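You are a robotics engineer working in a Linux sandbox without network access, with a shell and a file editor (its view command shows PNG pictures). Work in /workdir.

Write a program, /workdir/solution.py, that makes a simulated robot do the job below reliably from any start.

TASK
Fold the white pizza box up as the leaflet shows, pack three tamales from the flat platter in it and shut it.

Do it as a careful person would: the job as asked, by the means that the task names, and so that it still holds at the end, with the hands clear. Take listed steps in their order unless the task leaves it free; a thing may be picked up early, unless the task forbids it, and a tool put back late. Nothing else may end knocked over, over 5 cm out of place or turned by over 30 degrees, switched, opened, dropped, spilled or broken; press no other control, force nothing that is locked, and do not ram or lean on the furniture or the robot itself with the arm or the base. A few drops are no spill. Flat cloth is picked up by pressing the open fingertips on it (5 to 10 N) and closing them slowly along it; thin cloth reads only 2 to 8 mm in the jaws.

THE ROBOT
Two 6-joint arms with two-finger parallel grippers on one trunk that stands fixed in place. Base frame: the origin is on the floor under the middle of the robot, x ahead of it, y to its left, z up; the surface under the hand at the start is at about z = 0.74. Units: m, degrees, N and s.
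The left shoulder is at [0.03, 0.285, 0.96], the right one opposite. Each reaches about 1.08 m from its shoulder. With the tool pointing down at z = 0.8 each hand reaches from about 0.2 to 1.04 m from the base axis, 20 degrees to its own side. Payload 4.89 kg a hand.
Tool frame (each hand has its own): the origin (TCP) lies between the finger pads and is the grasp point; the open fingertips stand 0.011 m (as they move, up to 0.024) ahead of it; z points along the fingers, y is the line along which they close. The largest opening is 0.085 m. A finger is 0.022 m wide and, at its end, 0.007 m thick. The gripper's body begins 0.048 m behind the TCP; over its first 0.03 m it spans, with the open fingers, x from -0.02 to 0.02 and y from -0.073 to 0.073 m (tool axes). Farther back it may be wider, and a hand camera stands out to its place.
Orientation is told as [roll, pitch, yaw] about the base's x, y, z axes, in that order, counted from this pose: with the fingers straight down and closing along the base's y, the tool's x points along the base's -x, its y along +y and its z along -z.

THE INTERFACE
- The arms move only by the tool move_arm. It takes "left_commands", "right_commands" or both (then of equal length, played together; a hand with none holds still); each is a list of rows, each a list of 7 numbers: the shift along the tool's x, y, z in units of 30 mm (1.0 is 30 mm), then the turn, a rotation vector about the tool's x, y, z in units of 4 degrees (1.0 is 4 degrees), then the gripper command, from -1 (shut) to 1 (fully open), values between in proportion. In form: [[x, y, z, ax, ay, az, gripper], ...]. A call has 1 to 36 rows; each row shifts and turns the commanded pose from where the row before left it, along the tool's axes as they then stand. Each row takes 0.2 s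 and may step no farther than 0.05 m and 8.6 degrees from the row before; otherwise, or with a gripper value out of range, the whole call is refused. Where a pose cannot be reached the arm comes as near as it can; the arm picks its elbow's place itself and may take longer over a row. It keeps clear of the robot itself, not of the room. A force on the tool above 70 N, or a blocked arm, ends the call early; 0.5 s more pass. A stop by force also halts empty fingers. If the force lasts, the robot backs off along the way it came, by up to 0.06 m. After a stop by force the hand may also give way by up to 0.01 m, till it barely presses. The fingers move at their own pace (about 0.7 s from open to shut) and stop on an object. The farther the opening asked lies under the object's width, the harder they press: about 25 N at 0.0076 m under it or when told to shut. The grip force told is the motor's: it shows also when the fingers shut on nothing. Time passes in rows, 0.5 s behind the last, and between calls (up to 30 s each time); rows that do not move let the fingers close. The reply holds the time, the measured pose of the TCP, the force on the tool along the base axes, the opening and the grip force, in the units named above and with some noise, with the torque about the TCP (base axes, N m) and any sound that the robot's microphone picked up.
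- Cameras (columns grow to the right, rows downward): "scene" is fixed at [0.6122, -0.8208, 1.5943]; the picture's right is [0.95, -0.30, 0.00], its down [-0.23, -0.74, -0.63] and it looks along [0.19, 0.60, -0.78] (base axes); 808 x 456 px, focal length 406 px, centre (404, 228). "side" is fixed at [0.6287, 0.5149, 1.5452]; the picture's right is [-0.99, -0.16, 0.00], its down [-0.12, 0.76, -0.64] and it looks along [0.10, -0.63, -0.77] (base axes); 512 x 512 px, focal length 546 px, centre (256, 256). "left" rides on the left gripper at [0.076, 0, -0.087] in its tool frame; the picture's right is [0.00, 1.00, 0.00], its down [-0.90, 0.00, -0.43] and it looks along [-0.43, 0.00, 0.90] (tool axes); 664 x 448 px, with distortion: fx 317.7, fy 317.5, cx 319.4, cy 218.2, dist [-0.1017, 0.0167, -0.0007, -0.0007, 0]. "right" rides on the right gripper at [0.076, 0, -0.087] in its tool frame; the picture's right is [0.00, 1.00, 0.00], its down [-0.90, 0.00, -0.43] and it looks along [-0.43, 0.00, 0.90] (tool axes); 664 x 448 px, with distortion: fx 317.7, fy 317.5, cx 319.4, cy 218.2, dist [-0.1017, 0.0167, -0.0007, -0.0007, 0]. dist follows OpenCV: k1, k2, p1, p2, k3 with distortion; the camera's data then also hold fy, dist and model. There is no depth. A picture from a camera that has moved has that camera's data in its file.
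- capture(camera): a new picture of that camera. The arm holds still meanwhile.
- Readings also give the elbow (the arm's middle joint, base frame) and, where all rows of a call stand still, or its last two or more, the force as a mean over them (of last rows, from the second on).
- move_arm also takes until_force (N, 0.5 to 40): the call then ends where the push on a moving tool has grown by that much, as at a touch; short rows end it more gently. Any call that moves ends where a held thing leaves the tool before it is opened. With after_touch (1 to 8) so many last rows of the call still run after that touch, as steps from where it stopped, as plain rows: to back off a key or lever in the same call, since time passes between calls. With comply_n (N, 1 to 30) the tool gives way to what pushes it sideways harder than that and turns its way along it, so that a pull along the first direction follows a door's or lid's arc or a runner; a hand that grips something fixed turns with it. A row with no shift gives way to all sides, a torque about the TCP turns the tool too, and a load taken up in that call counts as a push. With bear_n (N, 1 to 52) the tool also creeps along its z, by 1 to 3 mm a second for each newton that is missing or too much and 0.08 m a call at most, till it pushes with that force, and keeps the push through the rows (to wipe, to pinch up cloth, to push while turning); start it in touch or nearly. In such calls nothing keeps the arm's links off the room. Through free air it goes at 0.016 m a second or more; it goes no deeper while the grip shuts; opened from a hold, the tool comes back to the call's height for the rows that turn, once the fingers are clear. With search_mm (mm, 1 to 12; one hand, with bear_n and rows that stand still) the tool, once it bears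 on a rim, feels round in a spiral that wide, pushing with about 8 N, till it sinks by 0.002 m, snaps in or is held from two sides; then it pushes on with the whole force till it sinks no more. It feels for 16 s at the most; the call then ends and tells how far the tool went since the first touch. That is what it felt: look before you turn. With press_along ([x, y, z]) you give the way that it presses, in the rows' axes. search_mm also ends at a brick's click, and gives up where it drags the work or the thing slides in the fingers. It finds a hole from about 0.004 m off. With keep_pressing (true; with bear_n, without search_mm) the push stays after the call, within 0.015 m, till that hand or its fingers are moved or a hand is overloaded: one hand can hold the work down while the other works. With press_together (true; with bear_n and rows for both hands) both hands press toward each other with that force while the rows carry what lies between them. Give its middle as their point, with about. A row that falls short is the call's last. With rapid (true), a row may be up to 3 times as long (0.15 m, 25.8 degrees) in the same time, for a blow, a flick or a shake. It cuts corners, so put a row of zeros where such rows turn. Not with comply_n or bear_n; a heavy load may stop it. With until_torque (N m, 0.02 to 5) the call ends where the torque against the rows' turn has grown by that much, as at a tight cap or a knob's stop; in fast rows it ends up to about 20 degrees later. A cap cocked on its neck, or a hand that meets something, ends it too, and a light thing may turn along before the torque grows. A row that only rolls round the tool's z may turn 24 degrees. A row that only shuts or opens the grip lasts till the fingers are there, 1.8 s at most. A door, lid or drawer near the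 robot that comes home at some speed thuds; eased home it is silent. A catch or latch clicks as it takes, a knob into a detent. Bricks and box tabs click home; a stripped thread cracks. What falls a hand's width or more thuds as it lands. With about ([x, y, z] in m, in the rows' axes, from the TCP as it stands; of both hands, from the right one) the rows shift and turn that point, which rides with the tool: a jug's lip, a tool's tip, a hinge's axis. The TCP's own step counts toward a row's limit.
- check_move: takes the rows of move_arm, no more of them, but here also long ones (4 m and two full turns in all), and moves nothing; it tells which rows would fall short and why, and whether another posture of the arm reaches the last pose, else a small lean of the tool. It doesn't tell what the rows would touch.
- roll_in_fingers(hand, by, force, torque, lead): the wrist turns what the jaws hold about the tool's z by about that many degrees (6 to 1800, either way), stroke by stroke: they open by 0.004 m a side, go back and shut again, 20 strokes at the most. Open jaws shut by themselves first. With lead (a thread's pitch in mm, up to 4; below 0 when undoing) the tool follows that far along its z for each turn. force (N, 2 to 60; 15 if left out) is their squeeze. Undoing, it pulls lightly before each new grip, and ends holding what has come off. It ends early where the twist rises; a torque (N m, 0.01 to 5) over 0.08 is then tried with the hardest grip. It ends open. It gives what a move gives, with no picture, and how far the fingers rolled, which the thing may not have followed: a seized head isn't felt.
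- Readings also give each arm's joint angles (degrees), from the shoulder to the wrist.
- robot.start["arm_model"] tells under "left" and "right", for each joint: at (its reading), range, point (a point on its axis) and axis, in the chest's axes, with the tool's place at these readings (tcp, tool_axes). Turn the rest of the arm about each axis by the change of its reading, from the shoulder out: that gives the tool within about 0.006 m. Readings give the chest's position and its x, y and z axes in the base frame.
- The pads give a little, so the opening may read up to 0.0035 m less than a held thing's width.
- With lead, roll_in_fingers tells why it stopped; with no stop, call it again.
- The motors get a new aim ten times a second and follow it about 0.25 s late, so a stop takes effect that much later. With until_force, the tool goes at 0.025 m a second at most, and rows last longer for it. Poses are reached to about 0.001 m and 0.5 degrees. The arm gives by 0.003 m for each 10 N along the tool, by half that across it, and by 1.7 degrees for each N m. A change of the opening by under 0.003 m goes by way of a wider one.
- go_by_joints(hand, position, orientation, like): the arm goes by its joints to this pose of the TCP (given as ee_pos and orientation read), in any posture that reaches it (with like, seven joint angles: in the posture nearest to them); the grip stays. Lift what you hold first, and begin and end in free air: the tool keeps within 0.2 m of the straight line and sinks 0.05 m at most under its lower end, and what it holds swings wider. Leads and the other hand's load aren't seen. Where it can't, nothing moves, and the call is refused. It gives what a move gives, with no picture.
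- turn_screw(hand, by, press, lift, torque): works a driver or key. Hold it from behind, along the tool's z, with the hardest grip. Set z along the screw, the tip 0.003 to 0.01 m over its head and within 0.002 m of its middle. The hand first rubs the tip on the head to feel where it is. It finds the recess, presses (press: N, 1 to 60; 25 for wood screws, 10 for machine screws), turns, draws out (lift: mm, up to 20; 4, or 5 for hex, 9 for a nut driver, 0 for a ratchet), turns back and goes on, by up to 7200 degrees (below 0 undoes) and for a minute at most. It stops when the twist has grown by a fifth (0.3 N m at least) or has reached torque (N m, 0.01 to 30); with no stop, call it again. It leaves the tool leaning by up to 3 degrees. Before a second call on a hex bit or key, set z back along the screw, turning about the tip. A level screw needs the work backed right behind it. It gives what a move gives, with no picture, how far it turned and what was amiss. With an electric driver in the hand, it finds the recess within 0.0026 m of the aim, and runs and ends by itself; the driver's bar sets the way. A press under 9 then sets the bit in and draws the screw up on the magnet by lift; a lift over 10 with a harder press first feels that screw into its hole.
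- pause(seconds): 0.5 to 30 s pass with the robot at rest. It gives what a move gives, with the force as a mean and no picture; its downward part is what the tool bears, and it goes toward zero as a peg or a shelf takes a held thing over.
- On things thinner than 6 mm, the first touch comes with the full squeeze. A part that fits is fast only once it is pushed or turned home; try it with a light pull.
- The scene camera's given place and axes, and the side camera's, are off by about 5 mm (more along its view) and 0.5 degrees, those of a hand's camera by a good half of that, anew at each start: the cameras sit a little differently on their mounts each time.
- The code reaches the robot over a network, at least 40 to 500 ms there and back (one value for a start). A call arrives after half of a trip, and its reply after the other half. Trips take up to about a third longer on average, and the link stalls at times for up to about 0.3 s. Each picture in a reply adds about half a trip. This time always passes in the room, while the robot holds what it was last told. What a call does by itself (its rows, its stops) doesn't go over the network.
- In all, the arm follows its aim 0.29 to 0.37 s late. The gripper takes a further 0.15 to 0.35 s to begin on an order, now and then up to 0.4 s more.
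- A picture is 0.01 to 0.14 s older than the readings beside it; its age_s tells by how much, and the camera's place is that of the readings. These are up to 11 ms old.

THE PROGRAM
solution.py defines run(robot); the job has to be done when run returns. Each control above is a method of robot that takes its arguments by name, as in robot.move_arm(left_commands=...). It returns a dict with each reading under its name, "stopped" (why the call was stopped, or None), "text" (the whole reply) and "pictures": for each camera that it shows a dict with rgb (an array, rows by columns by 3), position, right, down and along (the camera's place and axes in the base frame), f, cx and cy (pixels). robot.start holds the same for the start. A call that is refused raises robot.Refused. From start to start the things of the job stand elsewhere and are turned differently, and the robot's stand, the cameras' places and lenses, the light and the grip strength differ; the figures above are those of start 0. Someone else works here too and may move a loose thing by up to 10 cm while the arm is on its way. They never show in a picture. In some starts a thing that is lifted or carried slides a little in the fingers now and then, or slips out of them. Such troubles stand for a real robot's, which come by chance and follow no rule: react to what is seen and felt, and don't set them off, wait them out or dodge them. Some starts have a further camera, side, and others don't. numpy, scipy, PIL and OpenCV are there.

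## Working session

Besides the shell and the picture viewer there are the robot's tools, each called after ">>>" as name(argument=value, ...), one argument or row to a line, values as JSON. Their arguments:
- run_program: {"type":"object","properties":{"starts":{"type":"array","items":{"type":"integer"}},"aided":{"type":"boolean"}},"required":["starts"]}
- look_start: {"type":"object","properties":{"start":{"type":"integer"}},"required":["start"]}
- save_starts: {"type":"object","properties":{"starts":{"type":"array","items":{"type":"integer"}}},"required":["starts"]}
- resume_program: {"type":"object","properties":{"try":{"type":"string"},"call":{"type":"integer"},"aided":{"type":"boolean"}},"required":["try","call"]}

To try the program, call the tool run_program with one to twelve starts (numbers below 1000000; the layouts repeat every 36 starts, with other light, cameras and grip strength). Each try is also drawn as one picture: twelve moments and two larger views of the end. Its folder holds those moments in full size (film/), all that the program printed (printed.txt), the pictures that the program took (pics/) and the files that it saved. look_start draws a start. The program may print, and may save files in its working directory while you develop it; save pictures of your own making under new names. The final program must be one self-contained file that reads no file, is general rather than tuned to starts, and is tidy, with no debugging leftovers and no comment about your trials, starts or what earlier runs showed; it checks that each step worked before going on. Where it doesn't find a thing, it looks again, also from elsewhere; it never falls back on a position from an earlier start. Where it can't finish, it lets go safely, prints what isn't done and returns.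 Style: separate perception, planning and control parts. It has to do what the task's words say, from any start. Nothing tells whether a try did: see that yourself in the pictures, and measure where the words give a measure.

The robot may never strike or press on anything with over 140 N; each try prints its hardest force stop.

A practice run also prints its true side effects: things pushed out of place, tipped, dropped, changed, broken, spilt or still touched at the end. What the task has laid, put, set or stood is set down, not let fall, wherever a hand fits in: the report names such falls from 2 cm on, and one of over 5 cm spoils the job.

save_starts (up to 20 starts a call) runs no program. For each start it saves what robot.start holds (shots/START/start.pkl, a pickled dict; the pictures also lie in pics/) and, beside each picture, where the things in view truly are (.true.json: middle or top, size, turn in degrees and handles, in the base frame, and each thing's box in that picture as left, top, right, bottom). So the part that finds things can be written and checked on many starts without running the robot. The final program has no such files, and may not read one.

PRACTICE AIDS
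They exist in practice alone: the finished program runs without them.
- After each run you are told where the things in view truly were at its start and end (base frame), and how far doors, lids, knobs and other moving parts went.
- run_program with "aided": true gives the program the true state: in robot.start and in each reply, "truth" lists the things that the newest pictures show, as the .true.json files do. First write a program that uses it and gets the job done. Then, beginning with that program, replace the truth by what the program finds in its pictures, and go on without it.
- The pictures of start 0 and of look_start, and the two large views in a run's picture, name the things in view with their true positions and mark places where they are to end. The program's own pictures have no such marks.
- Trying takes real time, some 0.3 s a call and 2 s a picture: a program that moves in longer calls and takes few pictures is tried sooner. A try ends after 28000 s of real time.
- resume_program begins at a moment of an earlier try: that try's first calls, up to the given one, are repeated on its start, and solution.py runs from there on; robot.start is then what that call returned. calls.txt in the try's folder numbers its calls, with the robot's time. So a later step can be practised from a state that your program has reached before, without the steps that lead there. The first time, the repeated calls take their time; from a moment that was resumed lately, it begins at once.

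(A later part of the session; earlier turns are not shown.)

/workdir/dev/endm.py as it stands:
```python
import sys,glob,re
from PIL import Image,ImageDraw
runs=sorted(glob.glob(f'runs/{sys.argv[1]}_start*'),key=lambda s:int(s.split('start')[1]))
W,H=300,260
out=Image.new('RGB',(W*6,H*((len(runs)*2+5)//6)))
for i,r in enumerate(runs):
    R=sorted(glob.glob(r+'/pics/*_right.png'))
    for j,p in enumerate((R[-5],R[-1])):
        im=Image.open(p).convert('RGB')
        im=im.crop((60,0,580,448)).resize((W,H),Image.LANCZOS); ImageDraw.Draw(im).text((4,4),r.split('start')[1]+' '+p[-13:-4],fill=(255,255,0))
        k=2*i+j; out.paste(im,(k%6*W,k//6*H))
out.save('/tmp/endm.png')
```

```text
truly, at the start (base frame, m): white pizza box middle [0.775, -0.036, 0.741], turned -148.0 degrees; tamale middle [0.908, 0.3, 0.759], turned -170.0 degrees; white pizza box inside top [0.776, -0.038, 0.743], turned -148.0 degrees; tamale middle [0.917, 0.225, 0.759], turned -175.0 degrees; tamale middle [0.926, 0.151, 0.759], turned -169.0 degrees; white pizza box right side middle [0.679, -0.097, 0.741], turned to 0.0 degrees (shut 90.0, open 0.0); white pizza box right back ear middle [0.742, -0.196, 0.741], turned to 0.0 degrees (shut 90.0, open 0.0); white pizza box right front ear middle [0.617, 0.003, 0.741], turned to -0.0 degrees (shut 90.0, open 0.0); white pizza box right lid wing middle [0.812, -0.29, 0.741], turned to 0.0 degrees (shut 90.0, open 0.0); white pizza box inner wall middle [0.681, 0.114, 0.741], turned to -0.0 degrees (shut 90.0, open 0.0); white pizza box back wall middle [0.838, -0.137, 0.741], turned to -0.0 degrees (shut 90.0, open 0.0); white pizza box wall top middle [0.696, 0.089, 0.741], turned to -0.0 degrees (shut 90.0, open 0.0); white pizza box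 front wall middle [0.712, 0.064, 0.741], turned to -0.0 degrees (shut 90.0, open 0.0); flat platter middle [0.917, 0.225, 0.744], turned -173.0 degrees; white pizza box left front ear middle [0.808, 0.123, 0.741], turned to -0.0 degrees (shut 90.0, open 0.0)
truly, at the end (base frame, m): white pizza box middle [0.724, -0.09, 0.741], turned 179.0 degrees; tamale middle [0.723, -0.046, 0.754], turned 178.0 degrees; white pizza box inside top [0.724, -0.092, 0.743], turned 179.0 degrees; tamale middle [0.721, -0.09, 0.754], turned 180.0 degrees; tamale middle [0.723, -0.148, 0.754], turned 179.0 degrees; white pizza box wall top middle [0.725, -0.001, 0.795], turned to 89.5 degrees (shut 90.0, open 0.0); white pizza box right back ear middle [0.665, -0.177, 0.768], turned to 89.5 degrees (shut 90.0, open 0.0); white pizza box back wall middle [0.722, -0.183, 0.768], turned to 87.7 degrees (shut 90.0, open 0.0); white pizza box right front ear middle [0.668, -0.001, 0.768], turned to 89.6 degrees (shut 90.0, open 0.0); white pizza box front wall middle [0.725, 0.002, 0.768], turned to 89.5 degrees (shut 90.0, open 0.0); white pizza box inner wall middle [0.725, -0.005, 0.768], turned to 89.7 degrees (shut 90.0, open 0.0); white pizza box left back ear middle [0.78, -0.179, 0.768], turned to 89.5 degrees (shut 90.0, open 0.0); white pizza box lid flap middle [0.725, -0.01, 0.767], turned to 85.7 degrees (shut 90.0, open 0.0); white pizza box lid middle [0.724, -0.097, 0.792], turned to 94.0 degrees (shut 90.0, open 0.0); white pizza box left front ear middle [0.783, -0.002, 0.768], turned to 89.6 degrees (shut 90.0, open 0.0); white pizza box right lid wing middle [0.642, -0.093, 0.771], turned to 91.9 degrees (shut 90.0, open 0.0)
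truly, parts that move: white pizza box right side turns from 90 (shut) to 0 (open) degrees: 0 at the start, 0 to 151 on the way, 89.6 at the end; white pizza box right back ear turns from 90 (shut) to 0 (open) degrees: 0 at the start, -44.8 to 161.3 on the way, 89.5 at the end; white pizza box right front ear turns from 90 (shut) to 0 (open) degrees: -0 at the start, -44.9 to 157.5 on the way, 89.6 at the end; white pizza box right lid wing turns from 90 (shut) to 0 (open) degrees: 0 at the start, 0 to 159.6 on the way, 91.9 at the end; white pizza box inner wall turns from 90 (shut) to 0 (open) degrees: -0 at the start, -0.1 to 109.7 on the way, 89.7 at the end; white pizza box back wall turns from 90 (shut) to 0 (open) degrees: -0 at the start, -0.9 to 90.5 on the way, 87.7 at the end; white pizza box wall top turns from 90 (shut) to 0 (open) degrees: -0 at the start, -0 to 97.4 on the way, 89.5 at the end; white pizza box front wall turns from 90 (shut) to 0 (open) degrees: -0 at the start, -0 to 90 on the way, 89.5 at the end
The box is folded, packed and shut.

start 5397: the program ran to its end; ended at 739 s after 319 calls; force stops 0; side effects: none; picture: runs/061_start5397/film.png
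truly, at the start (base frame, m): white pizza box middle [0.74, -0.155, 0.741], turned -178.0 degrees; tamale middle [0.783, 0.27, 0.759], turned -125.0 degrees; white pizza box inside top [0.74, -0.157, 0.743], turned -178.0 degrees; tamale middle [0.901, 0.178, 0.759], turned -124.0 degrees; tamale middle [0.842, 0.224, 0.759], turned -130.0 degrees; white pizza box right back ear middle [0.631, -0.276, 0.741], turned to 0.0 degrees (shut 90.0, open 0.0); white pizza box right side middle [0.627, -0.158, 0.741], turned to 0.0 degrees (shut 90.0, open 0.0); white pizza box right front ear middle [0.624, -0.041, 0.741], turned to -0.0 degrees (shut 90.0, open 0.0); white pizza box right lid wing middle [0.644, -0.392, 0.741], turned to 0.0 degrees (shut 90.0, open 0.0); white pizza box back wall middle [0.743, -0.273, 0.741], turned to -0.0 degrees (shut 90.0, open 0.0); flat platter middle [0.842, 0.224, 0.744], turned -128.0 degrees; white pizza box lid middle [0.746, -0.386, 0.741], turned to 0.0 degrees (shut 90.0, open 0.0); white pizza box front wall middle [0.737, -0.037, 0.741], turned to -0.0 degrees (shut 90.0, open 0.0); white pizza box wall top middle [0.737, -0.007, 0.741], turned to -0.0 degrees (shut 90.0, open 0.0); white pizza box inner wall middle [0.736, 0.022, 0.741], turned to -0.0 degrees (shut 90.0, open 0.0); white pizza box left back ear middle [0.856, -0.27, 0.741], turned to 0.0 degrees (shut 90.0, open 0.0)
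truly, at the end (base frame, m): white pizza box middle [0.669, -0.09, 0.741], turned 179.0 degrees; tamale middle [0.673, -0.038, 0.754], turned 179.0 degrees; white pizza box inside top [0.669, -0.091, 0.743], turned 179.0 degrees; tamale middle [0.669, -0.093, 0.754], turned 179.0 degrees; tamale middle [0.668, -0.148, 0.754], turned 179.0 degrees; white pizza box wall top middle [0.67, -0.001, 0.794], turned to 91.6 degrees (shut 90.0, open 0.0); white pizza box back wall middle [0.668, -0.182, 0.768], turned to 87.7 degrees (shut 90.0, open 0.0); white pizza box right back ear middle [0.611, -0.177, 0.768], turned to 89.5 degrees (shut 90.0, open 0.0); white pizza box left back ear middle [0.725, -0.179, 0.768], turned to 89.5 degrees (shut 90.0, open 0.0); white pizza box front wall middle [0.67, 0.002, 0.768], turned to 89.5 degrees (shut 90.0, open 0.0); white pizza box inner wall middle [0.67, -0.005, 0.768], turned to 87.6 degrees (shut 90.0, open 0.0); white pizza box right front ear middle [0.613, -0.001, 0.768], turned to 89.6 degrees (shut 90.0, open 0.0); white pizza box lid flap middle [0.67, -0.01, 0.766], turned to 85.4 degrees (shut 90.0, open 0.0); white pizza box lid middle [0.669, -0.097, 0.791], turned to 94.3 degrees (shut 90.0, open 0.0); white pizza box left front ear middle [0.728, -0.002, 0.768], turned to 89.6 degrees (shut 90.0, open 0.0); white pizza box right lid wing middle [0.588, -0.093, 0.77], turned to 92.0 degrees (shut 90.0, open 0.0)
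truly, parts that move: white pizza box right back ear turns from 90 (shut) to 0 (open) degrees: 0 at the start, -58.3 to 158.6 on the way, 89.5 at the end; white pizza box right side turns from 90 (shut) to 0 (open) degrees: 0 at the start, 0 to 154.8 on the way, 90.2 at the end; white pizza box right front ear turns from 90 (shut) to 0 (open) degrees: -0 at the start, -58.3 to 158.5 on the way, 89.6 at the end; white pizza box right lid wing turns from 90 (shut) to 0 (open) degrees: 0 at the start, 0 to 163 on the way, 92 at the end; white pizza box back wall turns from 90 (shut) to 0 (open) degrees: -0 at the start, -0.8 to 90.5 on the way, 87.7 at the end; white pizza box lid turns from 90 (shut) to 0 (open) degrees: 0 at the start, -1.5 to 94.3 on the way, 94.3 at the end; white pizza box front wall turns from 90 (shut) to 0 (open) degrees: -0 at the start, -0 to 89.9 on the way, 89.5 at the end; white pizza box wall top turns from 90 (shut) to 0 (open) degrees: -0 at the start, -0 to 97.2 on the way, 91.6 at the end
The box is folded, packed and shut.

start 5434: the program ran to its end; ended at 688 s after 322 calls; force stops 0; side effects: none; picture: runs/061_start5434/film.png
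truly, at the start (base frame, m): white pizza box middle [0.789, -0.215, 0.741], turned 166.0 degrees; tamale middle [0.829, 0.144, 0.759], turned 85.0 degrees; white pizza box inside top [0.789, -0.217, 0.743], turned 166.0 degrees; tamale middle [0.755, 0.154, 0.759], turned 80.0 degrees; tamale middle [0.681, 0.164, 0.759], turned 86.0 degrees; white pizza box right back ear middle [0.651, -0.302, 0.741], turned to 0.0 degrees (shut 90.0, open 0.0); white pizza box right side middle [0.679, -0.188, 0.741], turned to 0.0 degrees (shut 90.0, open 0.0); white pizza box back wall middle [0.761, -0.33, 0.741], turned to -0.0 degrees (shut 90.0, open 0.0); white pizza box right lid wing middle [0.633, -0.419, 0.741], turned to 0.0 degrees (shut 90.0, open 0.0); flat platter middle [0.755, 0.154, 0.744], turned 82.0 degrees; white pizza box lid middle [0.733, -0.44, 0.741], turned to 0.0 degrees (shut 90.0, open 0.0); white pizza box right front ear middle [0.708, -0.074, 0.741], turned to -0.0 degrees (shut 90.0, open 0.0); white pizza box front wall middle [0.817, -0.101, 0.741], turned to -0.0 degrees (shut 90.0, open 0.0); white pizza box left back ear middle [0.871, -0.357, 0.741], turned to 0.0 degrees (shut 90.0, open 0.0); white pizza box left side middle [0.899, -0.243, 0.741], turned to 0.0 degrees (shut 90.0, open 0.0); white pizza box wall top middle [0.825, -0.072, 0.741], turned to -0.0 degrees (shut 90.0, open 0.0)
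truly, at the end (base frame, m): white pizza box middle [0.669, -0.085, 0.741], turned -180.0 degrees; tamale middle [0.668, -0.035, 0.754], turned -179.0 degrees; white pizza box inside top [0.669, -0.087, 0.743], turned -180.0 degrees; tamale middle [0.667, -0.088, 0.754], turned -179.0 degrees; tamale middle [0.67, -0.144, 0.754], turned -179.0 degrees; white pizza box wall top middle [0.669, 0.003, 0.794], turned to 90.9 degrees (shut 90.0, open 0.0); white pizza box back wall middle [0.67, -0.178, 0.768], turned to 87.7 degrees (shut 90.0, open 0.0); white pizza box right back ear middle [0.613, -0.174, 0.768], turned to 89.5 degrees (shut 90.0, open 0.0); white pizza box left back ear middle [0.727, -0.173, 0.768], turned to 89.5 degrees (shut 90.0, open 0.0); white pizza box front wall middle [0.669, 0.007, 0.768], turned to 89.5 degrees (shut 90.0, open 0.0); white pizza box inner wall middle [0.669, 0.0, 0.768], turned to 88.4 degrees (shut 90.0, open 0.0); white pizza box right front ear middle [0.612, 0.003, 0.768], turned to 89.6 degrees (shut 90.0, open 0.0); flat platter middle [0.755, 0.154, 0.744], turned 82.0 degrees; white pizza box lid flap middle [0.669, -0.005, 0.767], turned to 85.7 degrees (shut 90.0, open 0.0); white pizza box left front ear middle [0.726, 0.004, 0.768], turned to 89.6 degrees (shut 90.0, open 0.0); white pizza box lid middle [0.669, -0.092, 0.792], turned to 94.1 degrees (shut 90.0, open 0.0)
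truly, parts that move: white pizza box right back ear turns from 90 (shut) to 0 (open) degrees: 0 at the start, -65.8 to 155.6 on the way, 89.5 at the end; white pizza box right side turns from 90 (shut) to 0 (open) degrees: 0 at the start, 0 to 157.1 on the way, 90.5 at the end; white pizza box back wall turns from 90 (shut) to 0 (open) degrees: -0 at the start, -1.3 to 90.5 on the way, 87.7 at the end; white pizza box right lid wing turns from 90 (shut) to 0 (open) degrees: 0 at the start, 0 to 161.6 on the way, 92.2 at the end; white pizza box lid turns from 90 (shut) to 0 (open) degrees: 0 at the start, -1.6 to 94.1 on the way, 94.1 at the end; white pizza box right front ear turns from 90 (shut) to 0 (open) degrees: -0 at the start, -65.8 to 160.9 on the way, 89.6 at the end; white pizza box front wall turns from 90 (shut) to 0 (open) degrees: -0 at the start, -0 to 90 on the way, 89.5 at the end; white pizza box left back ear turns from 90 (shut) to 0 (open) degrees: 0 at the start, -27.9 to 158.4 on the way, 89.5 at the end
The box is folded, packed and shut.

start 5471: the program ran to its end; ended at 656 s after 319 calls; force stops 0; side effects: none; picture: runs/061_start5471/film.png
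truly, at the start (base frame, m): white pizza box middle [0.788, -0.103, 0.741], turned 143.0 degrees; tamale middle [0.722, 0.166, 0.759], turned -30.0 degrees; white pizza box inside top [0.787, -0.104, 0.743], turned 143.0 degrees; tamale middle [0.804, 0.292, 0.759], turned -29.0 degrees; tamale middle [0.763, 0.229, 0.759], turned -35.0 degrees; white pizza box right lid wing middle [0.563, -0.226, 0.741], turned to 0.0 degrees (shut 90.0, open 0.0); white pizza box right back ear middle [0.627, -0.127, 0.741], turned to 0.0 degrees (shut 90.0, open 0.0); white pizza box lid middle [0.647, -0.286, 0.741], turned to -0.0 degrees (shut 90.0, open 0.0); white pizza box back wall middle [0.716, -0.196, 0.741], turned to -0.0 degrees (shut 90.0, open 0.0); white pizza box right side middle [0.698, -0.034, 0.741], turned to 0.0 degrees (shut 90.0, open 0.0); flat platter middle [0.763, 0.229, 0.744], turned -33.0 degrees; white pizza box lid flap middle [0.581, -0.372, 0.741], turned to 0.0 degrees (shut 90.0, open 0.0); white pizza box left lid wing middle [0.727, -0.351, 0.741], turned to 0.0 degrees (shut 90.0, open 0.0); white pizza box left back ear middle [0.806, -0.265, 0.741], turned to 0.0 degrees (shut 90.0, open 0.0)
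truly, at the end (base frame, m): white pizza box middle [0.718, -0.087, 0.741], turned 180.0 degrees; tamale middle [0.724, -0.044, 0.754], turned 0.0 degrees; white pizza box inside top [0.718, -0.089, 0.743], turned 180.0 degrees; tamale middle [0.723, -0.095, 0.754], turned -1.0 degrees; tamale middle [0.722, -0.149, 0.754], turned 0.0 degrees; white pizza box wall top middle [0.719, 0.001, 0.795], turned to 88.5 degrees (shut 90.0, open 0.0); white pizza box right back ear middle [0.661, -0.175, 0.768], turned to 89.6 degrees (shut 90.0, open 0.0); white pizza box back wall middle [0.718, -0.18, 0.768], turned to 87.8 degrees (shut 90.0, open 0.0); white pizza box right front ear middle [0.661, 0.001, 0.768], turned to 89.6 degrees (shut 90.0, open 0.0); white pizza box front wall middle [0.719, 0.005, 0.768], turned to 89.5 degrees (shut 90.0, open 0.0); white pizza box inner wall middle [0.719, -0.003, 0.769], turned to 90.8 degrees (shut 90.0, open 0.0); white pizza box left back ear middle [0.775, -0.176, 0.768], turned to 89.6 degrees (shut 90.0, open 0.0); white pizza box lid flap middle [0.719, -0.007, 0.767], turned to 85.6 degrees (shut 90.0, open 0.0); white pizza box lid middle [0.718, -0.094, 0.792], turned to 94.2 degrees (shut 90.0, open 0.0); flat platter middle [0.763, 0.229, 0.744], turned -33.0 degrees; white pizza box left front ear middle [0.776, 0.001, 0.768], turned to 89.6 degrees (shut 90.0, open 0.0)
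truly, parts that move: white pizza box right lid wing turns from 90 (shut) to 0 (open) degrees: 0 at the start, 0 to 160.6 on the way, 92 at the end; white pizza box right back ear turns from 90 (shut) to 0 (open) degrees: 0 at the start, -53 to 161.3 on the way, 89.6 at the end; white pizza box lid turns from 90 (shut) to 0 (open) degrees: -0 at the start, -1.3 to 94.2 on the way, 94.2 at the end; white pizza box back wall turns from 90 (shut) to 0 (open) degrees: -0 at the start, -1.2 to 90.5 on the way, 87.8 at the end; white pizza box right side turns from 90 (shut) to 0 (open) degrees: 0 at the start, 0 to 153.3 on the way, 89.6 at the end; white pizza box lid flap turns from 90 (shut) to 0 (open) degrees: 0 at the start, 0 to 106.8 on the way, 85.6 at the end; white pizza box left lid wing turns from 90 (shut) to 0 (open) degrees: 0 at the start, 0 to 159.4 on the way, 92.8 at the end; white pizza box left back ear turns from 90 (shut) to 0 (open) degrees: 0 at the start, -28.4 to 157.4 on the way, 89.6 at the end
The box is folded, packed and shut.
```

```bash
cd /workdir && python3 dev/endm.py 061 && cat runs/061_*/printed.txt | sort | uniq -c
```

```text
     12 The box is folded, packed and shut.
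```

View /tmp/endm.png

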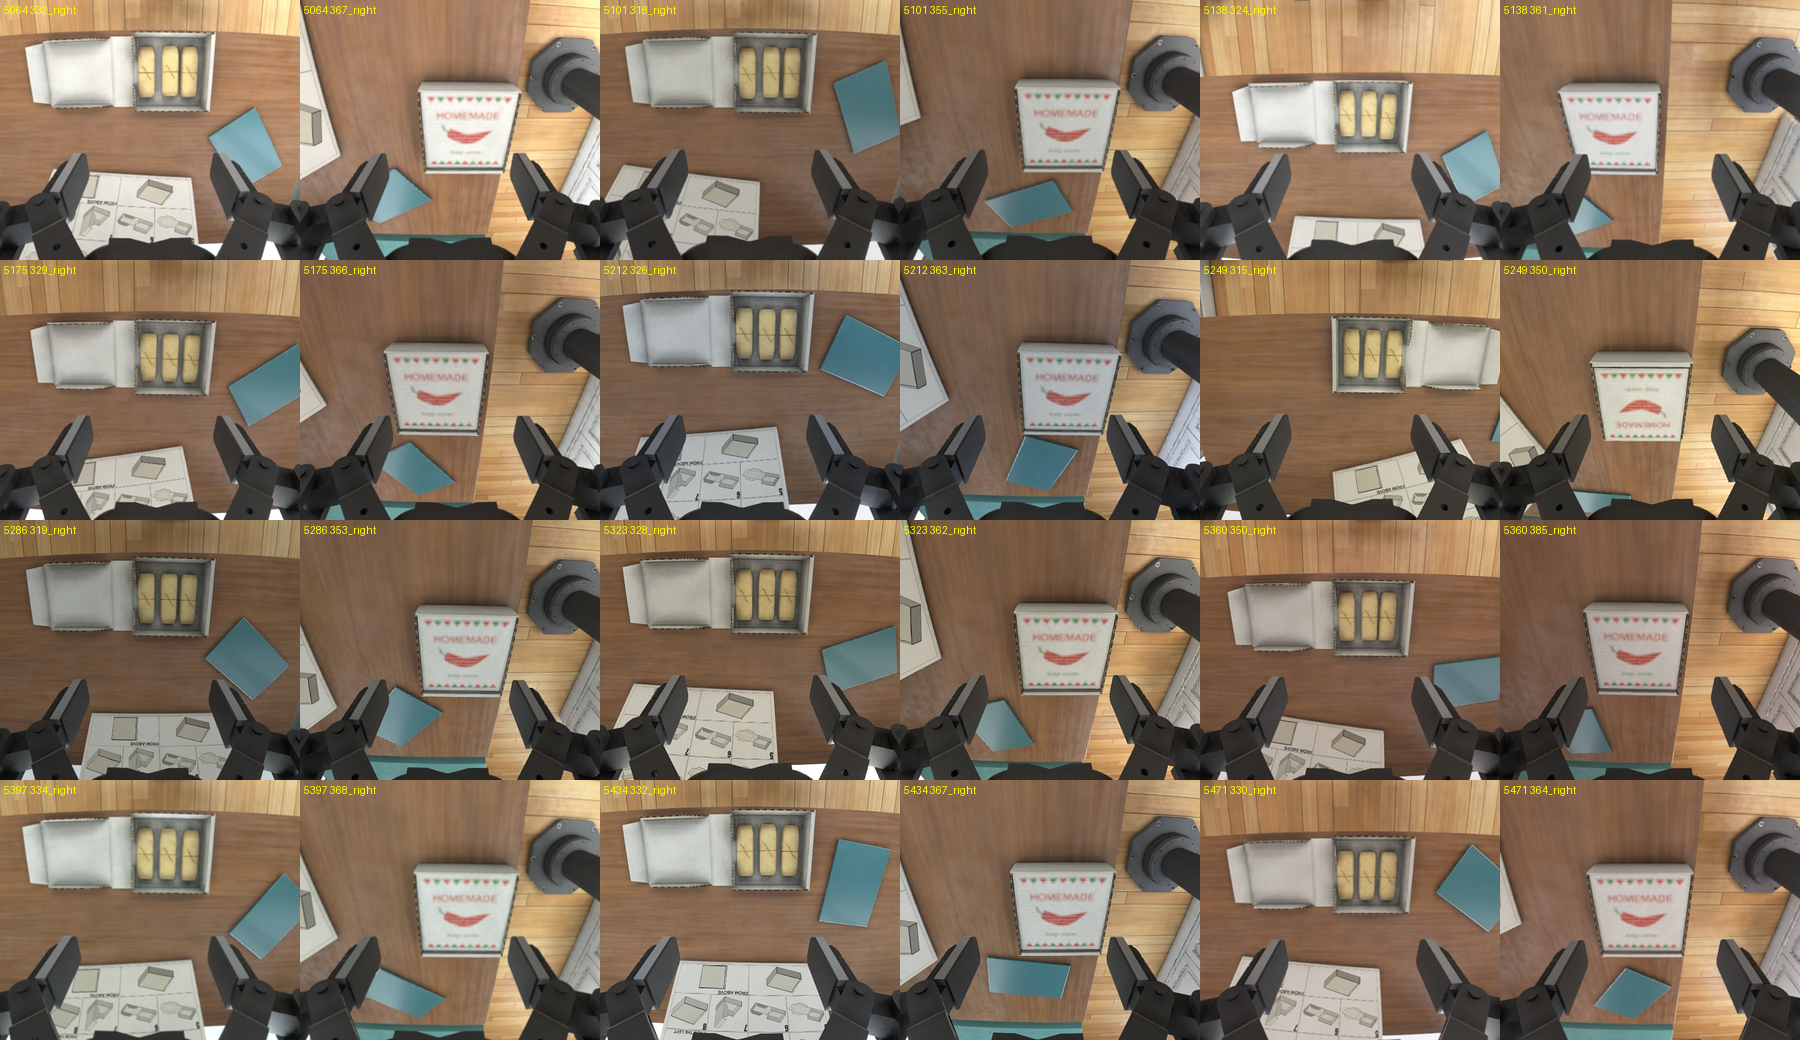

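>>> run_program(
  starts=[5508,5545,5582,5619,5656,5693,5730,5767,5804,5841,5878,5915],
)

```text
start 5508: the program ran to its end; ended at 636 s after 327 calls; force stops 0; side effects: none; picture: runs/062_start5508/film.png
truly, at the start (base frame, m): white pizza box middle [0.751, -0.257, 0.741], turned -171.0 degrees; tamale middle [0.725, 0.111, 0.759], turned 137.0 degrees; white pizza box inside top [0.751, -0.258, 0.743], turned -171.0 degrees; tamale middle [0.835, 0.214, 0.759], turned 136.0 degrees; tamale middle [0.78, 0.162, 0.759], turned 131.0 degrees; white pizza box right back ear middle [0.657, -0.39, 0.741], turned to 0.0 degrees (shut 90.0, open 0.0); white pizza box back wall middle [0.769, -0.373, 0.741], turned to -0.0 degrees (shut 90.0, open 0.0); white pizza box right lid wing middle [0.685, -0.504, 0.741], turned to 0.0 degrees (shut 90.0, open 0.0); white pizza box lid middle [0.786, -0.485, 0.741], turned to 0.0 degrees (shut 90.0, open 0.0); white pizza box right side middle [0.639, -0.274, 0.741], turned to 0.0 degrees (shut 90.0, open 0.0); white pizza box left back ear middle [0.881, -0.355, 0.741], turned to 0.0 degrees (shut 90.0, open 0.0); white pizza box left lid wing middle [0.888, -0.473, 0.741], turned to 0.0 degrees (shut 90.0, open 0.0); white pizza box left side middle [0.863, -0.239, 0.741], turned to 0.0 degrees (shut 90.0, open 0.0); white pizza box lid flap middle [0.803, -0.592, 0.741], turned to 0.0 degrees (shut 90.0, open 0.0); white pizza box right front ear middle [0.621, -0.158, 0.741], turned to -0.0 degrees (shut 90.0, open 0.0); white pizza box front wall middle [0.733, -0.14, 0.741], turned to -0.0 degrees (shut 90.0, open 0.0)
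truly, at the end (base frame, m): white pizza box middle [0.671, -0.113, 0.741], turned 179.0 degrees; tamale middle [0.673, -0.063, 0.754], turned 179.0 degrees; white pizza box inside top [0.671, -0.114, 0.743], turned 179.0 degrees; tamale middle [0.674, -0.118, 0.754], turned 179.0 degrees; tamale middle [0.671, -0.167, 0.754], turned 180.0 degrees; white pizza box back wall middle [0.67, -0.205, 0.768], turned to 87.8 degrees (shut 90.0, open 0.0); white pizza box right back ear middle [0.613, -0.2, 0.768], turned to 89.5 degrees (shut 90.0, open 0.0); white pizza box wall top middle [0.672, -0.024, 0.794], turned to 91.9 degrees (shut 90.0, open 0.0); white pizza box left back ear middle [0.728, -0.202, 0.768], turned to 89.5 degrees (shut 90.0, open 0.0); white pizza box lid middle [0.671, -0.12, 0.791], turned to 94.3 degrees (shut 90.0, open 0.0); white pizza box front wall middle [0.672, -0.021, 0.768], turned to 89.5 degrees (shut 90.0, open 0.0); flat platter middle [0.78, 0.162, 0.744], turned 133.0 degrees; white pizza box inner wall middle [0.672, -0.028, 0.768], turned to 87.3 degrees (shut 90.0, open 0.0); white pizza box right front ear middle [0.615, -0.024, 0.768], turned to 89.6 degrees (shut 90.0, open 0.0); white pizza box lid flap middle [0.672, -0.032, 0.766], turned to 85.4 degrees (shut 90.0, open 0.0); white pizza box left front ear middle [0.729, -0.025, 0.768], turned to 89.6 degrees (shut 90.0, open 0.0)
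truly, parts that move: white pizza box right back ear turns from 90 (shut) to 0 (open) degrees: 0 at the start, -54.1 to 159.9 on the way, 89.5 at the end; white pizza box back wall turns from 90 (shut) to 0 (open) degrees: -0 at the start, -1 to 90.5 on the way, 87.8 at the end; white pizza box right lid wing turns from 90 (shut) to 0 (open) degrees: 0 at the start, 0 to 162.9 on the way, 92.6 at the end; white pizza box lid turns from 90 (shut) to 0 (open) degrees: 0 at the start, -1.4 to 94.3 on the way, 94.3 at the end; white pizza box right side turns from 90 (shut) to 0 (open) degrees: 0 at the start, 0 to 153.6 on the way, 89.9 at the end; white pizza box left back ear turns from 90 (shut) to 0 (open) degrees: 0 at the start, -35.1 to 159.5 on the way, 89.5 at the end; white pizza box left lid wing turns from 90 (shut) to 0 (open) degrees: 0 at the start, 0 to 162.3 on the way, 94.4 at the end; white pizza box left side turns from 90 (shut) to 0 (open) degrees: 0 at the start, 0 to 148.7 on the way, 89.6 at the end
The box is folded, packed and shut.

start 5545: the program ran to its end; ended at 617 s after 316 calls; force stops 0; side effects: none; picture: runs/062_start5545/film.png
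truly, at the start (base frame, m): white pizza box middle [0.76, -0.084, 0.741], turned 160.0 degrees; tamale middle [0.881, 0.356, 0.759], turned -50.0 degrees; white pizza box inside top [0.759, -0.085, 0.743], turned 160.0 degrees; tamale middle [0.76, 0.267, 0.759], turned -51.0 degrees; tamale middle [0.82, 0.311, 0.759], turned -56.0 degrees; white pizza box right back ear middle [0.614, -0.156, 0.741], turned to 0.0 degrees (shut 90.0, open 0.0); white pizza box right side middle [0.654, -0.045, 0.741], turned to -0.0 degrees (shut 90.0, open 0.0); white pizza box back wall middle [0.72, -0.195, 0.741], turned to -0.0 degrees (shut 90.0, open 0.0); white pizza box right lid wing middle [0.583, -0.269, 0.741], turned to 0.0 degrees (shut 90.0, open 0.0); white pizza box right front ear middle [0.694, 0.065, 0.741], turned to -0.0 degrees (shut 90.0, open 0.0); white pizza box lid middle [0.681, -0.301, 0.741], turned to 0.0 degrees (shut 90.0, open 0.0); flat platter middle [0.82, 0.311, 0.744], turned -54.0 degrees; white pizza box front wall middle [0.8, 0.028, 0.741], turned to -0.0 degrees (shut 90.0, open 0.0); white pizza box left back ear middle [0.826, -0.233, 0.741], turned to 0.0 degrees (shut 90.0, open 0.0); white pizza box wall top middle [0.811, 0.056, 0.741], turned to -0.0 degrees (shut 90.0, open 0.0); white pizza box left side middle [0.866, -0.122, 0.741], turned to -0.0 degrees (shut 90.0, open 0.0)
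truly, at the end (base frame, m): white pizza box middle [0.716, -0.092, 0.741], turned 179.0 degrees; tamale middle [0.722, -0.048, 0.754], turned -1.0 degrees; white pizza box inside top [0.716, -0.093, 0.743], turned 179.0 degrees; tamale middle [0.718, -0.097, 0.754], turned -1.0 degrees; tamale middle [0.719, -0.151, 0.754], turned -2.0 degrees; white pizza box wall top middle [0.718, -0.003, 0.794], turned to 91.1 degrees (shut 90.0, open 0.0); white pizza box right back ear middle [0.658, -0.179, 0.768], turned to 89.5 degrees (shut 90.0, open 0.0); white pizza box back wall middle [0.715, -0.184, 0.768], turned to 87.7 degrees (shut 90.0, open 0.0); white pizza box right front ear middle [0.66, -0.002, 0.768], turned to 89.6 degrees (shut 90.0, open 0.0); white pizza box front wall middle [0.718, 0.0, 0.768], turned to 89.5 degrees (shut 90.0, open 0.0); white pizza box left back ear middle [0.772, -0.181, 0.768], turned to 89.5 degrees (shut 90.0, open 0.0); white pizza box inner wall middle [0.718, -0.007, 0.768], turned to 88.2 degrees (shut 90.0, open 0.0); white pizza box lid middle [0.716, -0.099, 0.792], turned to 94.2 degrees (shut 90.0, open 0.0); white pizza box lid flap middle [0.718, -0.012, 0.767], turned to 85.6 degrees (shut 90.0, open 0.0); white pizza box left front ear middle [0.775, -0.004, 0.768], turned to 89.6 degrees (shut 90.0, open 0.0); white pizza box right lid wing middle [0.635, -0.095, 0.771], turned to 92.1 degrees (shut 90.0, open 0.0)
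truly, parts that move: white pizza box right back ear turns from 90 (shut) to 0 (open) degrees: 0 at the start, -57 to 161.9 on the way, 89.5 at the end; white pizza box right side turns from 90 (shut) to 0 (open) degrees: -0 at the start, -0 to 154.4 on the way, 89.6 at the end; white pizza box back wall turns from 90 (shut) to 0 (open) degrees: -0 at the start, -1.2 to 90.5 on the way, 87.7 at the end; white pizza box right lid wing turns from 90 (shut) to 0 (open) degrees: 0 at the start, 0 to 163.5 on the way, 92.1 at the end; white pizza box right front ear turns from 90 (shut) to 0 (open) degrees: -0 at the start, -57.1 to 157.3 on the way, 89.6 at the end; white pizza box lid turns from 90 (shut) to 0 (open) degrees: 0 at the start, -1.4 to 94.2 on the way, 94.2 at the end; white pizza box front wall turns from 90 (shut) to 0 (open) degrees: -0 at the start, -0 to 89.9 on the way, 89.5 at the end; white pizza box left back ear turns from 90 (shut) to 0 (open) degrees: 0 at the start, -27.9 to 156.3 on the way, 89.5 at the end
The box is folded, packed and shut.

start 5582: the program ran to its end; ended at 637 s after 326 calls; force stops 0; side effects: none; picture: runs/062_start5582/film.png
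truly, at the start (base frame, m): white pizza box middle [0.845, -0.123, 0.741], turned 146.0 degrees; tamale middle [0.917, 0.254, 0.759], turned 141.0 degrees; white pizza box inside top [0.844, -0.124, 0.743], turned 146.0 degrees; tamale middle [0.868, 0.198, 0.759], turned 136.0 degrees; tamale middle [0.818, 0.142, 0.759], turned 142.0 degrees; white pizza box right lid wing middle [0.629, -0.26, 0.741], turned to 0.0 degrees (shut 90.0, open 0.0); white pizza box lid middle [0.716, -0.314, 0.741], turned to -0.0 degrees (shut 90.0, open 0.0); white pizza box right back ear middle [0.686, -0.157, 0.741], turned to 0.0 degrees (shut 90.0, open 0.0); white pizza box back wall middle [0.779, -0.221, 0.741], turned to -0.0 degrees (shut 90.0, open 0.0); white pizza box lid flap middle [0.655, -0.404, 0.741], turned to 0.0 degrees (shut 90.0, open 0.0); white pizza box left lid wing middle [0.799, -0.375, 0.741], turned to 0.0 degrees (shut 90.0, open 0.0); flat platter middle [0.868, 0.198, 0.744], turned 138.0 degrees; white pizza box left back ear middle [0.873, -0.284, 0.741], turned to 0.0 degrees (shut 90.0, open 0.0); white pizza box right side middle [0.752, -0.059, 0.741], turned to 0.0 degrees (shut 90.0, open 0.0); white pizza box left side middle [0.939, -0.186, 0.741], turned to -0.0 degrees (shut 90.0, open 0.0); white pizza box right front ear middle [0.818, 0.038, 0.741], turned to -0.0 degrees (shut 90.0, open 0.0)
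truly, at the end (base frame, m): white pizza box middle [0.768, -0.09, 0.741], turned 179.0 degrees; tamale middle [0.769, -0.039, 0.754], turned 179.0 degrees; white pizza box inside top [0.768, -0.092, 0.743], turned 179.0 degrees; tamale middle [0.768, -0.092, 0.754], turned -180.0 degrees; tamale middle [0.769, -0.148, 0.754], turned -179.0 degrees; white pizza box right back ear middle [0.71, -0.178, 0.768], turned to 89.5 degrees (shut 90.0, open 0.0); white pizza box wall top middle [0.769, -0.002, 0.794], turned to 90.6 degrees (shut 90.0, open 0.0); white pizza box back wall middle [0.767, -0.183, 0.768], turned to 87.7 degrees (shut 90.0, open 0.0); white pizza box right front ear middle [0.712, -0.001, 0.768], turned to 89.6 degrees (shut 90.0, open 0.0); white pizza box front wall middle [0.769, 0.002, 0.768], turned to 89.5 degrees (shut 90.0, open 0.0); white pizza box inner wall middle [0.769, -0.006, 0.768], turned to 88.6 degrees (shut 90.0, open 0.0); white pizza box lid middle [0.768, -0.097, 0.791], turned to 94.3 degrees (shut 90.0, open 0.0); white pizza box lid flap middle [0.769, -0.01, 0.766], turned to 85.5 degrees (shut 90.0, open 0.0); white pizza box left back ear middle [0.824, -0.179, 0.768], turned to 89.5 degrees (shut 90.0, open 0.0); white pizza box right lid wing middle [0.687, -0.093, 0.771], turned to 92.4 degrees (shut 90.0, open 0.0); white pizza box right side middle [0.682, -0.089, 0.768], turned to 89.8 degrees (shut 90.0, open 0.0)
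truly, parts that move: white pizza box right lid wing turns from 90 (shut) to 0 (open) degrees: 0 at the start, 0 to 164.3 on the way, 92.4 at the end; white pizza box lid turns from 90 (shut) to 0 (open) degrees: -0 at the start, -1.5 to 94.3 on the way, 94.3 at the end; white pizza box right back ear turns from 90 (shut) to 0 (open) degrees: 0 at the start, -61.4 to 159.4 on the way, 89.5 at the end; white pizza box back wall turns from 90 (shut) to 0 (open) degrees: -0 at the start, -0.7 to 90.5 on the way, 87.7 at the end; white pizza box lid flap turns from 90 (shut) to 0 (open) degrees: 0 at the start, 0 to 108.2 on the way, 85.5 at the end; white pizza box left lid wing turns from 90 (shut) to 0 (open) degrees: 0 at the start, 0 to 160.3 on the way, 93.2 at the end; white pizza box left back ear turns from 90 (shut) to 0 (open) degrees: 0 at the start, -27.9 to 158.1 on the way, 89.5 at the end; white pizza box right side turns from 90 (shut) to 0 (open) degrees: 0 at the start, 0 to 155.8 on the way, 89.8 at the end
The box is folded, packed and shut.

start 5619: the program ran to its end; ended at 717 s after 328 calls; force stops 0; side effects: none; picture: runs/062_start5619/film.png
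truly, at the start (base frame, m): white pizza box middle [0.781, -0.102, 0.741], turned 146.0 degrees; tamale middle [0.78, 0.176, 0.759], turned 115.0 degrees; white pizza box inside top [0.78, -0.104, 0.743], turned 146.0 degrees; tamale middle [0.92, 0.229, 0.759], turned 114.0 degrees; tamale middle [0.85, 0.202, 0.759], turned 109.0 degrees; white pizza box right lid wing middle [0.564, -0.238, 0.741], turned to 0.0 degrees (shut 90.0, open 0.0); white pizza box right back ear middle [0.622, -0.135, 0.741], turned to 0.0 degrees (shut 90.0, open 0.0); white pizza box lid middle [0.651, -0.293, 0.741], turned to -0.0 degrees (shut 90.0, open 0.0); white pizza box back wall middle [0.715, -0.2, 0.741], turned to -0.0 degrees (shut 90.0, open 0.0); white pizza box lid flap middle [0.589, -0.382, 0.741], turned to 0.0 degrees (shut 90.0, open 0.0); flat platter middle [0.85, 0.202, 0.744], turned 111.0 degrees; white pizza box left lid wing middle [0.733, -0.354, 0.741], turned to 0.0 degrees (shut 90.0, open 0.0); white pizza box right side middle [0.688, -0.038, 0.741], turned to 0.0 degrees (shut 90.0, open 0.0); white pizza box left back ear middle [0.808, -0.263, 0.741], turned to 0.0 degrees (shut 90.0, open 0.0); white pizza box right front ear middle [0.755, 0.059, 0.741], turned to -0.0 degrees (shut 90.0, open 0.0); white pizza box left side middle [0.875, -0.166, 0.741], turned to -0.0 degrees (shut 90.0, open 0.0)
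truly, at the end (base frame, m): white pizza box middle [0.715, -0.089, 0.741], turned 180.0 degrees; tamale middle [0.713, -0.044, 0.754], turned 179.0 degrees; white pizza box inside top [0.715, -0.091, 0.743], turned 180.0 degrees; tamale middle [0.714, -0.089, 0.754], turned -180.0 degrees; tamale middle [0.714, -0.148, 0.754], turned 180.0 degrees; white pizza box wall top middle [0.716, -0.001, 0.795], turned to 88.9 degrees (shut 90.0, open 0.0); white pizza box right back ear middle [0.657, -0.177, 0.768], turned to 89.5 degrees (shut 90.0, open 0.0); white pizza box back wall middle [0.715, -0.182, 0.768], turned to 87.7 degrees (shut 90.0, open 0.0); white pizza box right front ear middle [0.659, -0.001, 0.768], turned to 89.6 degrees (shut 90.0, open 0.0); white pizza box front wall middle [0.716, 0.002, 0.768], turned to 89.5 degrees (shut 90.0, open 0.0); white pizza box inner wall middle [0.716, -0.005, 0.769], turned to 90.3 degrees (shut 90.0, open 0.0); white pizza box left back ear middle [0.772, -0.178, 0.768], turned to 89.6 degrees (shut 90.0, open 0.0); white pizza box lid flap middle [0.716, -0.009, 0.767], turned to 85.8 degrees (shut 90.0, open 0.0); white pizza box lid middle [0.715, -0.096, 0.792], turned to 93.9 degrees (shut 90.0, open 0.0); white pizza box left front ear middle [0.774, -0.001, 0.768], turned to 89.6 degrees (shut 90.0, open 0.0); white pizza box right lid wing middle [0.634, -0.093, 0.771], turned to 92.2 degrees (shut 90.0, open 0.0)
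truly, parts that move: white pizza box right lid wing turns from 90 (shut) to 0 (open) degrees: 0 at the start, 0 to 160.6 on the way, 92.2 at the end; white pizza box right back ear turns from 90 (shut) to 0 (open) degrees: 0 at the start, -50.1 to 158.9 on the way, 89.5 at the end; white pizza box lid turns from 90 (shut) to 0 (open) degrees: -0 at the start, -1.4 to 93.9 on the way, 93.9 at the end; white pizza box back wall turns from 90 (shut) to 0 (open) degrees: -0 at the start, -0.3 to 90.5 on the way, 87.7 at the end; white pizza box lid flap turns from 90 (shut) to 0 (open) degrees: 0 at the start, 0 to 109.6 on the way, 85.8 at the end; white pizza box left lid wing turns from 90 (shut) to 0 (open) degrees: 0 at the start, 0 to 160.8 on the way, 93.7 at the end; white pizza box right side turns from 90 (shut) to 0 (open) degrees: 0 at the start, 0 to 152.5 on the way, 89.6 at the end; white pizza box left back ear turns from 90 (shut) to 0 (open) degrees: 0 at the start, -27.9 to 156.9 on the way, 89.6 at the end
The box is folded, packed and shut.

start 5656: the program ran to its end; ended at 646 s after 325 calls; force stops 0; side effects: none; picture: runs/062_start5656/film.png
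truly, at the start (base frame, m): white pizza box middle [0.825, -0.168, 0.741], turned 178.0 degrees; tamale middle [0.856, 0.215, 0.759], turned 35.0 degrees; white pizza box inside top [0.825, -0.17, 0.743], turned 178.0 degrees; tamale middle [0.901, 0.156, 0.759], turned 40.0 degrees; tamale middle [0.81, 0.275, 0.759], turned 41.0 degrees; white pizza box right back ear middle [0.708, -0.282, 0.741], turned to 0.0 degrees (shut 90.0, open 0.0); white pizza box right lid wing middle [0.715, -0.399, 0.741], turned to 0.0 degrees (shut 90.0, open 0.0); white pizza box right side middle [0.712, -0.164, 0.741], turned to 0.0 degrees (shut 90.0, open 0.0); white pizza box back wall middle [0.821, -0.286, 0.741], turned to -0.0 degrees (shut 90.0, open 0.0); white pizza box lid middle [0.817, -0.399, 0.741], turned to 0.0 degrees (shut 90.0, open 0.0); white pizza box lid flap middle [0.814, -0.507, 0.741], turned to 0.0 degrees (shut 90.0, open 0.0); white pizza box right front ear middle [0.716, -0.047, 0.741], turned to -0.0 degrees (shut 90.0, open 0.0); white pizza box left back ear middle [0.934, -0.289, 0.741], turned to 0.0 degrees (shut 90.0, open 0.0); white pizza box left lid wing middle [0.92, -0.406, 0.741], turned to 0.0 degrees (shut 90.0, open 0.0); flat platter middle [0.856, 0.215, 0.744], turned 37.0 degrees; white pizza box front wall middle [0.829, -0.05, 0.741], turned to -0.0 degrees (shut 90.0, open 0.0)
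truly, at the end (base frame, m): white pizza box middle [0.767, -0.09, 0.741], turned 180.0 degrees; tamale middle [0.772, -0.044, 0.754], turned 0.0 degrees; white pizza box inside top [0.767, -0.092, 0.743], turned 180.0 degrees; tamale middle [0.77, -0.093, 0.754], turned 1.0 degrees; tamale middle [0.77, -0.15, 0.754], turned -1.0 degrees; white pizza box right back ear middle [0.709, -0.178, 0.768], turned to 89.7 degrees (shut 90.0, open 0.0); white pizza box wall top middle [0.767, -0.002, 0.795], turned to 88.9 degrees (shut 90.0, open 0.0); white pizza box back wall middle [0.766, -0.183, 0.768], turned to 87.9 degrees (shut 90.0, open 0.0); white pizza box right front ear middle [0.71, -0.002, 0.768], turned to 89.6 degrees (shut 90.0, open 0.0); white pizza box front wall middle [0.767, 0.002, 0.768], turned to 89.5 degrees (shut 90.0, open 0.0); white pizza box inner wall middle [0.767, -0.006, 0.769], turned to 90.4 degrees (shut 90.0, open 0.0); white pizza box lid flap middle [0.767, -0.01, 0.766], turned to 85.6 degrees (shut 90.0, open 0.0); white pizza box lid middle [0.767, -0.097, 0.791], turned to 94.2 degrees (shut 90.0, open 0.0); white pizza box left back ear middle [0.824, -0.179, 0.768], turned to 89.7 degrees (shut 90.0, open 0.0); white pizza box right lid wing middle [0.685, -0.094, 0.77], turned to 92.1 degrees (shut 90.0, open 0.0); white pizza box right side middle [0.68, -0.09, 0.768], turned to 89.6 degrees (shut 90.0, open 0.0)
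truly, parts that move: white pizza box right back ear turns from 90 (shut) to 0 (open) degrees: 0 at the start, -49.5 to 159.8 on the way, 89.7 at the end; white pizza box right lid wing turns from 90 (shut) to 0 (open) degrees: 0 at the start, 0 to 161.5 on the way, 92.1 at the end; white pizza box right side turns from 90 (shut) to 0 (open) degrees: 0 at the start, 0 to 152.3 on the way, 89.6 at the end; white pizza box back wall turns from 90 (shut) to 0 (open) degrees: -0 at the start, -1 to 90.5 on the way, 87.9 at the end; white pizza box lid turns from 90 (shut) to 0 (open) degrees: 0 at the start, -1.3 to 94.2 on the way, 94.2 at the end; white pizza box lid flap turns from 90 (shut) to 0 (open) degrees: 0 at the start, 0 to 107.6 on the way, 85.6 at the end; white pizza box right front ear turns from 90 (shut) to 0 (open) degrees: -0 at the start, -49.6 to 159.6 on the way, 89.6 at the end; white pizza box left back ear turns from 90 (shut) to 0 (open) degrees: 0 at the start, -28.1 to 156.9 on the way, 89.7 at the end
The box is folded, packed and shut.

start 5693: the program ran to its end; ended at 692 s after 335 calls; force stops 0; side effects: none; picture: runs/062_start5693/film.png
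truly, at the start (base frame, m): white pizza box middle [0.78, 0.052, 0.741], turned 175.0 degrees; tamale middle [0.982, 0.244, 0.759], turned -162.0 degrees; white pizza box inside top [0.78, 0.051, 0.743], turned 175.0 degrees; tamale middle [0.964, 0.317, 0.759], turned -168.0 degrees; tamale middle [0.946, 0.389, 0.759], turned -163.0 degrees; white pizza box right back ear middle [0.657, -0.055, 0.741], turned to 0.0 degrees (shut 90.0, open 0.0); white pizza box right lid wing middle [0.657, -0.172, 0.741], turned to 0.0 degrees (shut 90.0, open 0.0); white pizza box right side middle [0.667, 0.062, 0.741], turned to -0.0 degrees (shut 90.0, open 0.0); white pizza box back wall middle [0.769, -0.066, 0.741], turned to -0.0 degrees (shut 90.0, open 0.0); white pizza box lid middle [0.759, -0.178, 0.741], turned to -0.0 degrees (shut 90.0, open 0.0); white pizza box lid flap middle [0.75, -0.286, 0.741], turned to 0.0 degrees (shut 90.0, open 0.0); white pizza box right front ear middle [0.678, 0.179, 0.741], turned to -0.0 degrees (shut 90.0, open 0.0); white pizza box inner wall middle [0.796, 0.229, 0.741], turned to -0.0 degrees (shut 90.0, open 0.0); white pizza box left lid wing middle [0.861, -0.191, 0.741], turned to 0.0 degrees (shut 90.0, open 0.0); white pizza box left back ear middle [0.882, -0.075, 0.741], turned to 0.0 degrees (shut 90.0, open 0.0); white pizza box wall top middle [0.793, 0.2, 0.741], turned to -0.0 degrees (shut 90.0, open 0.0)
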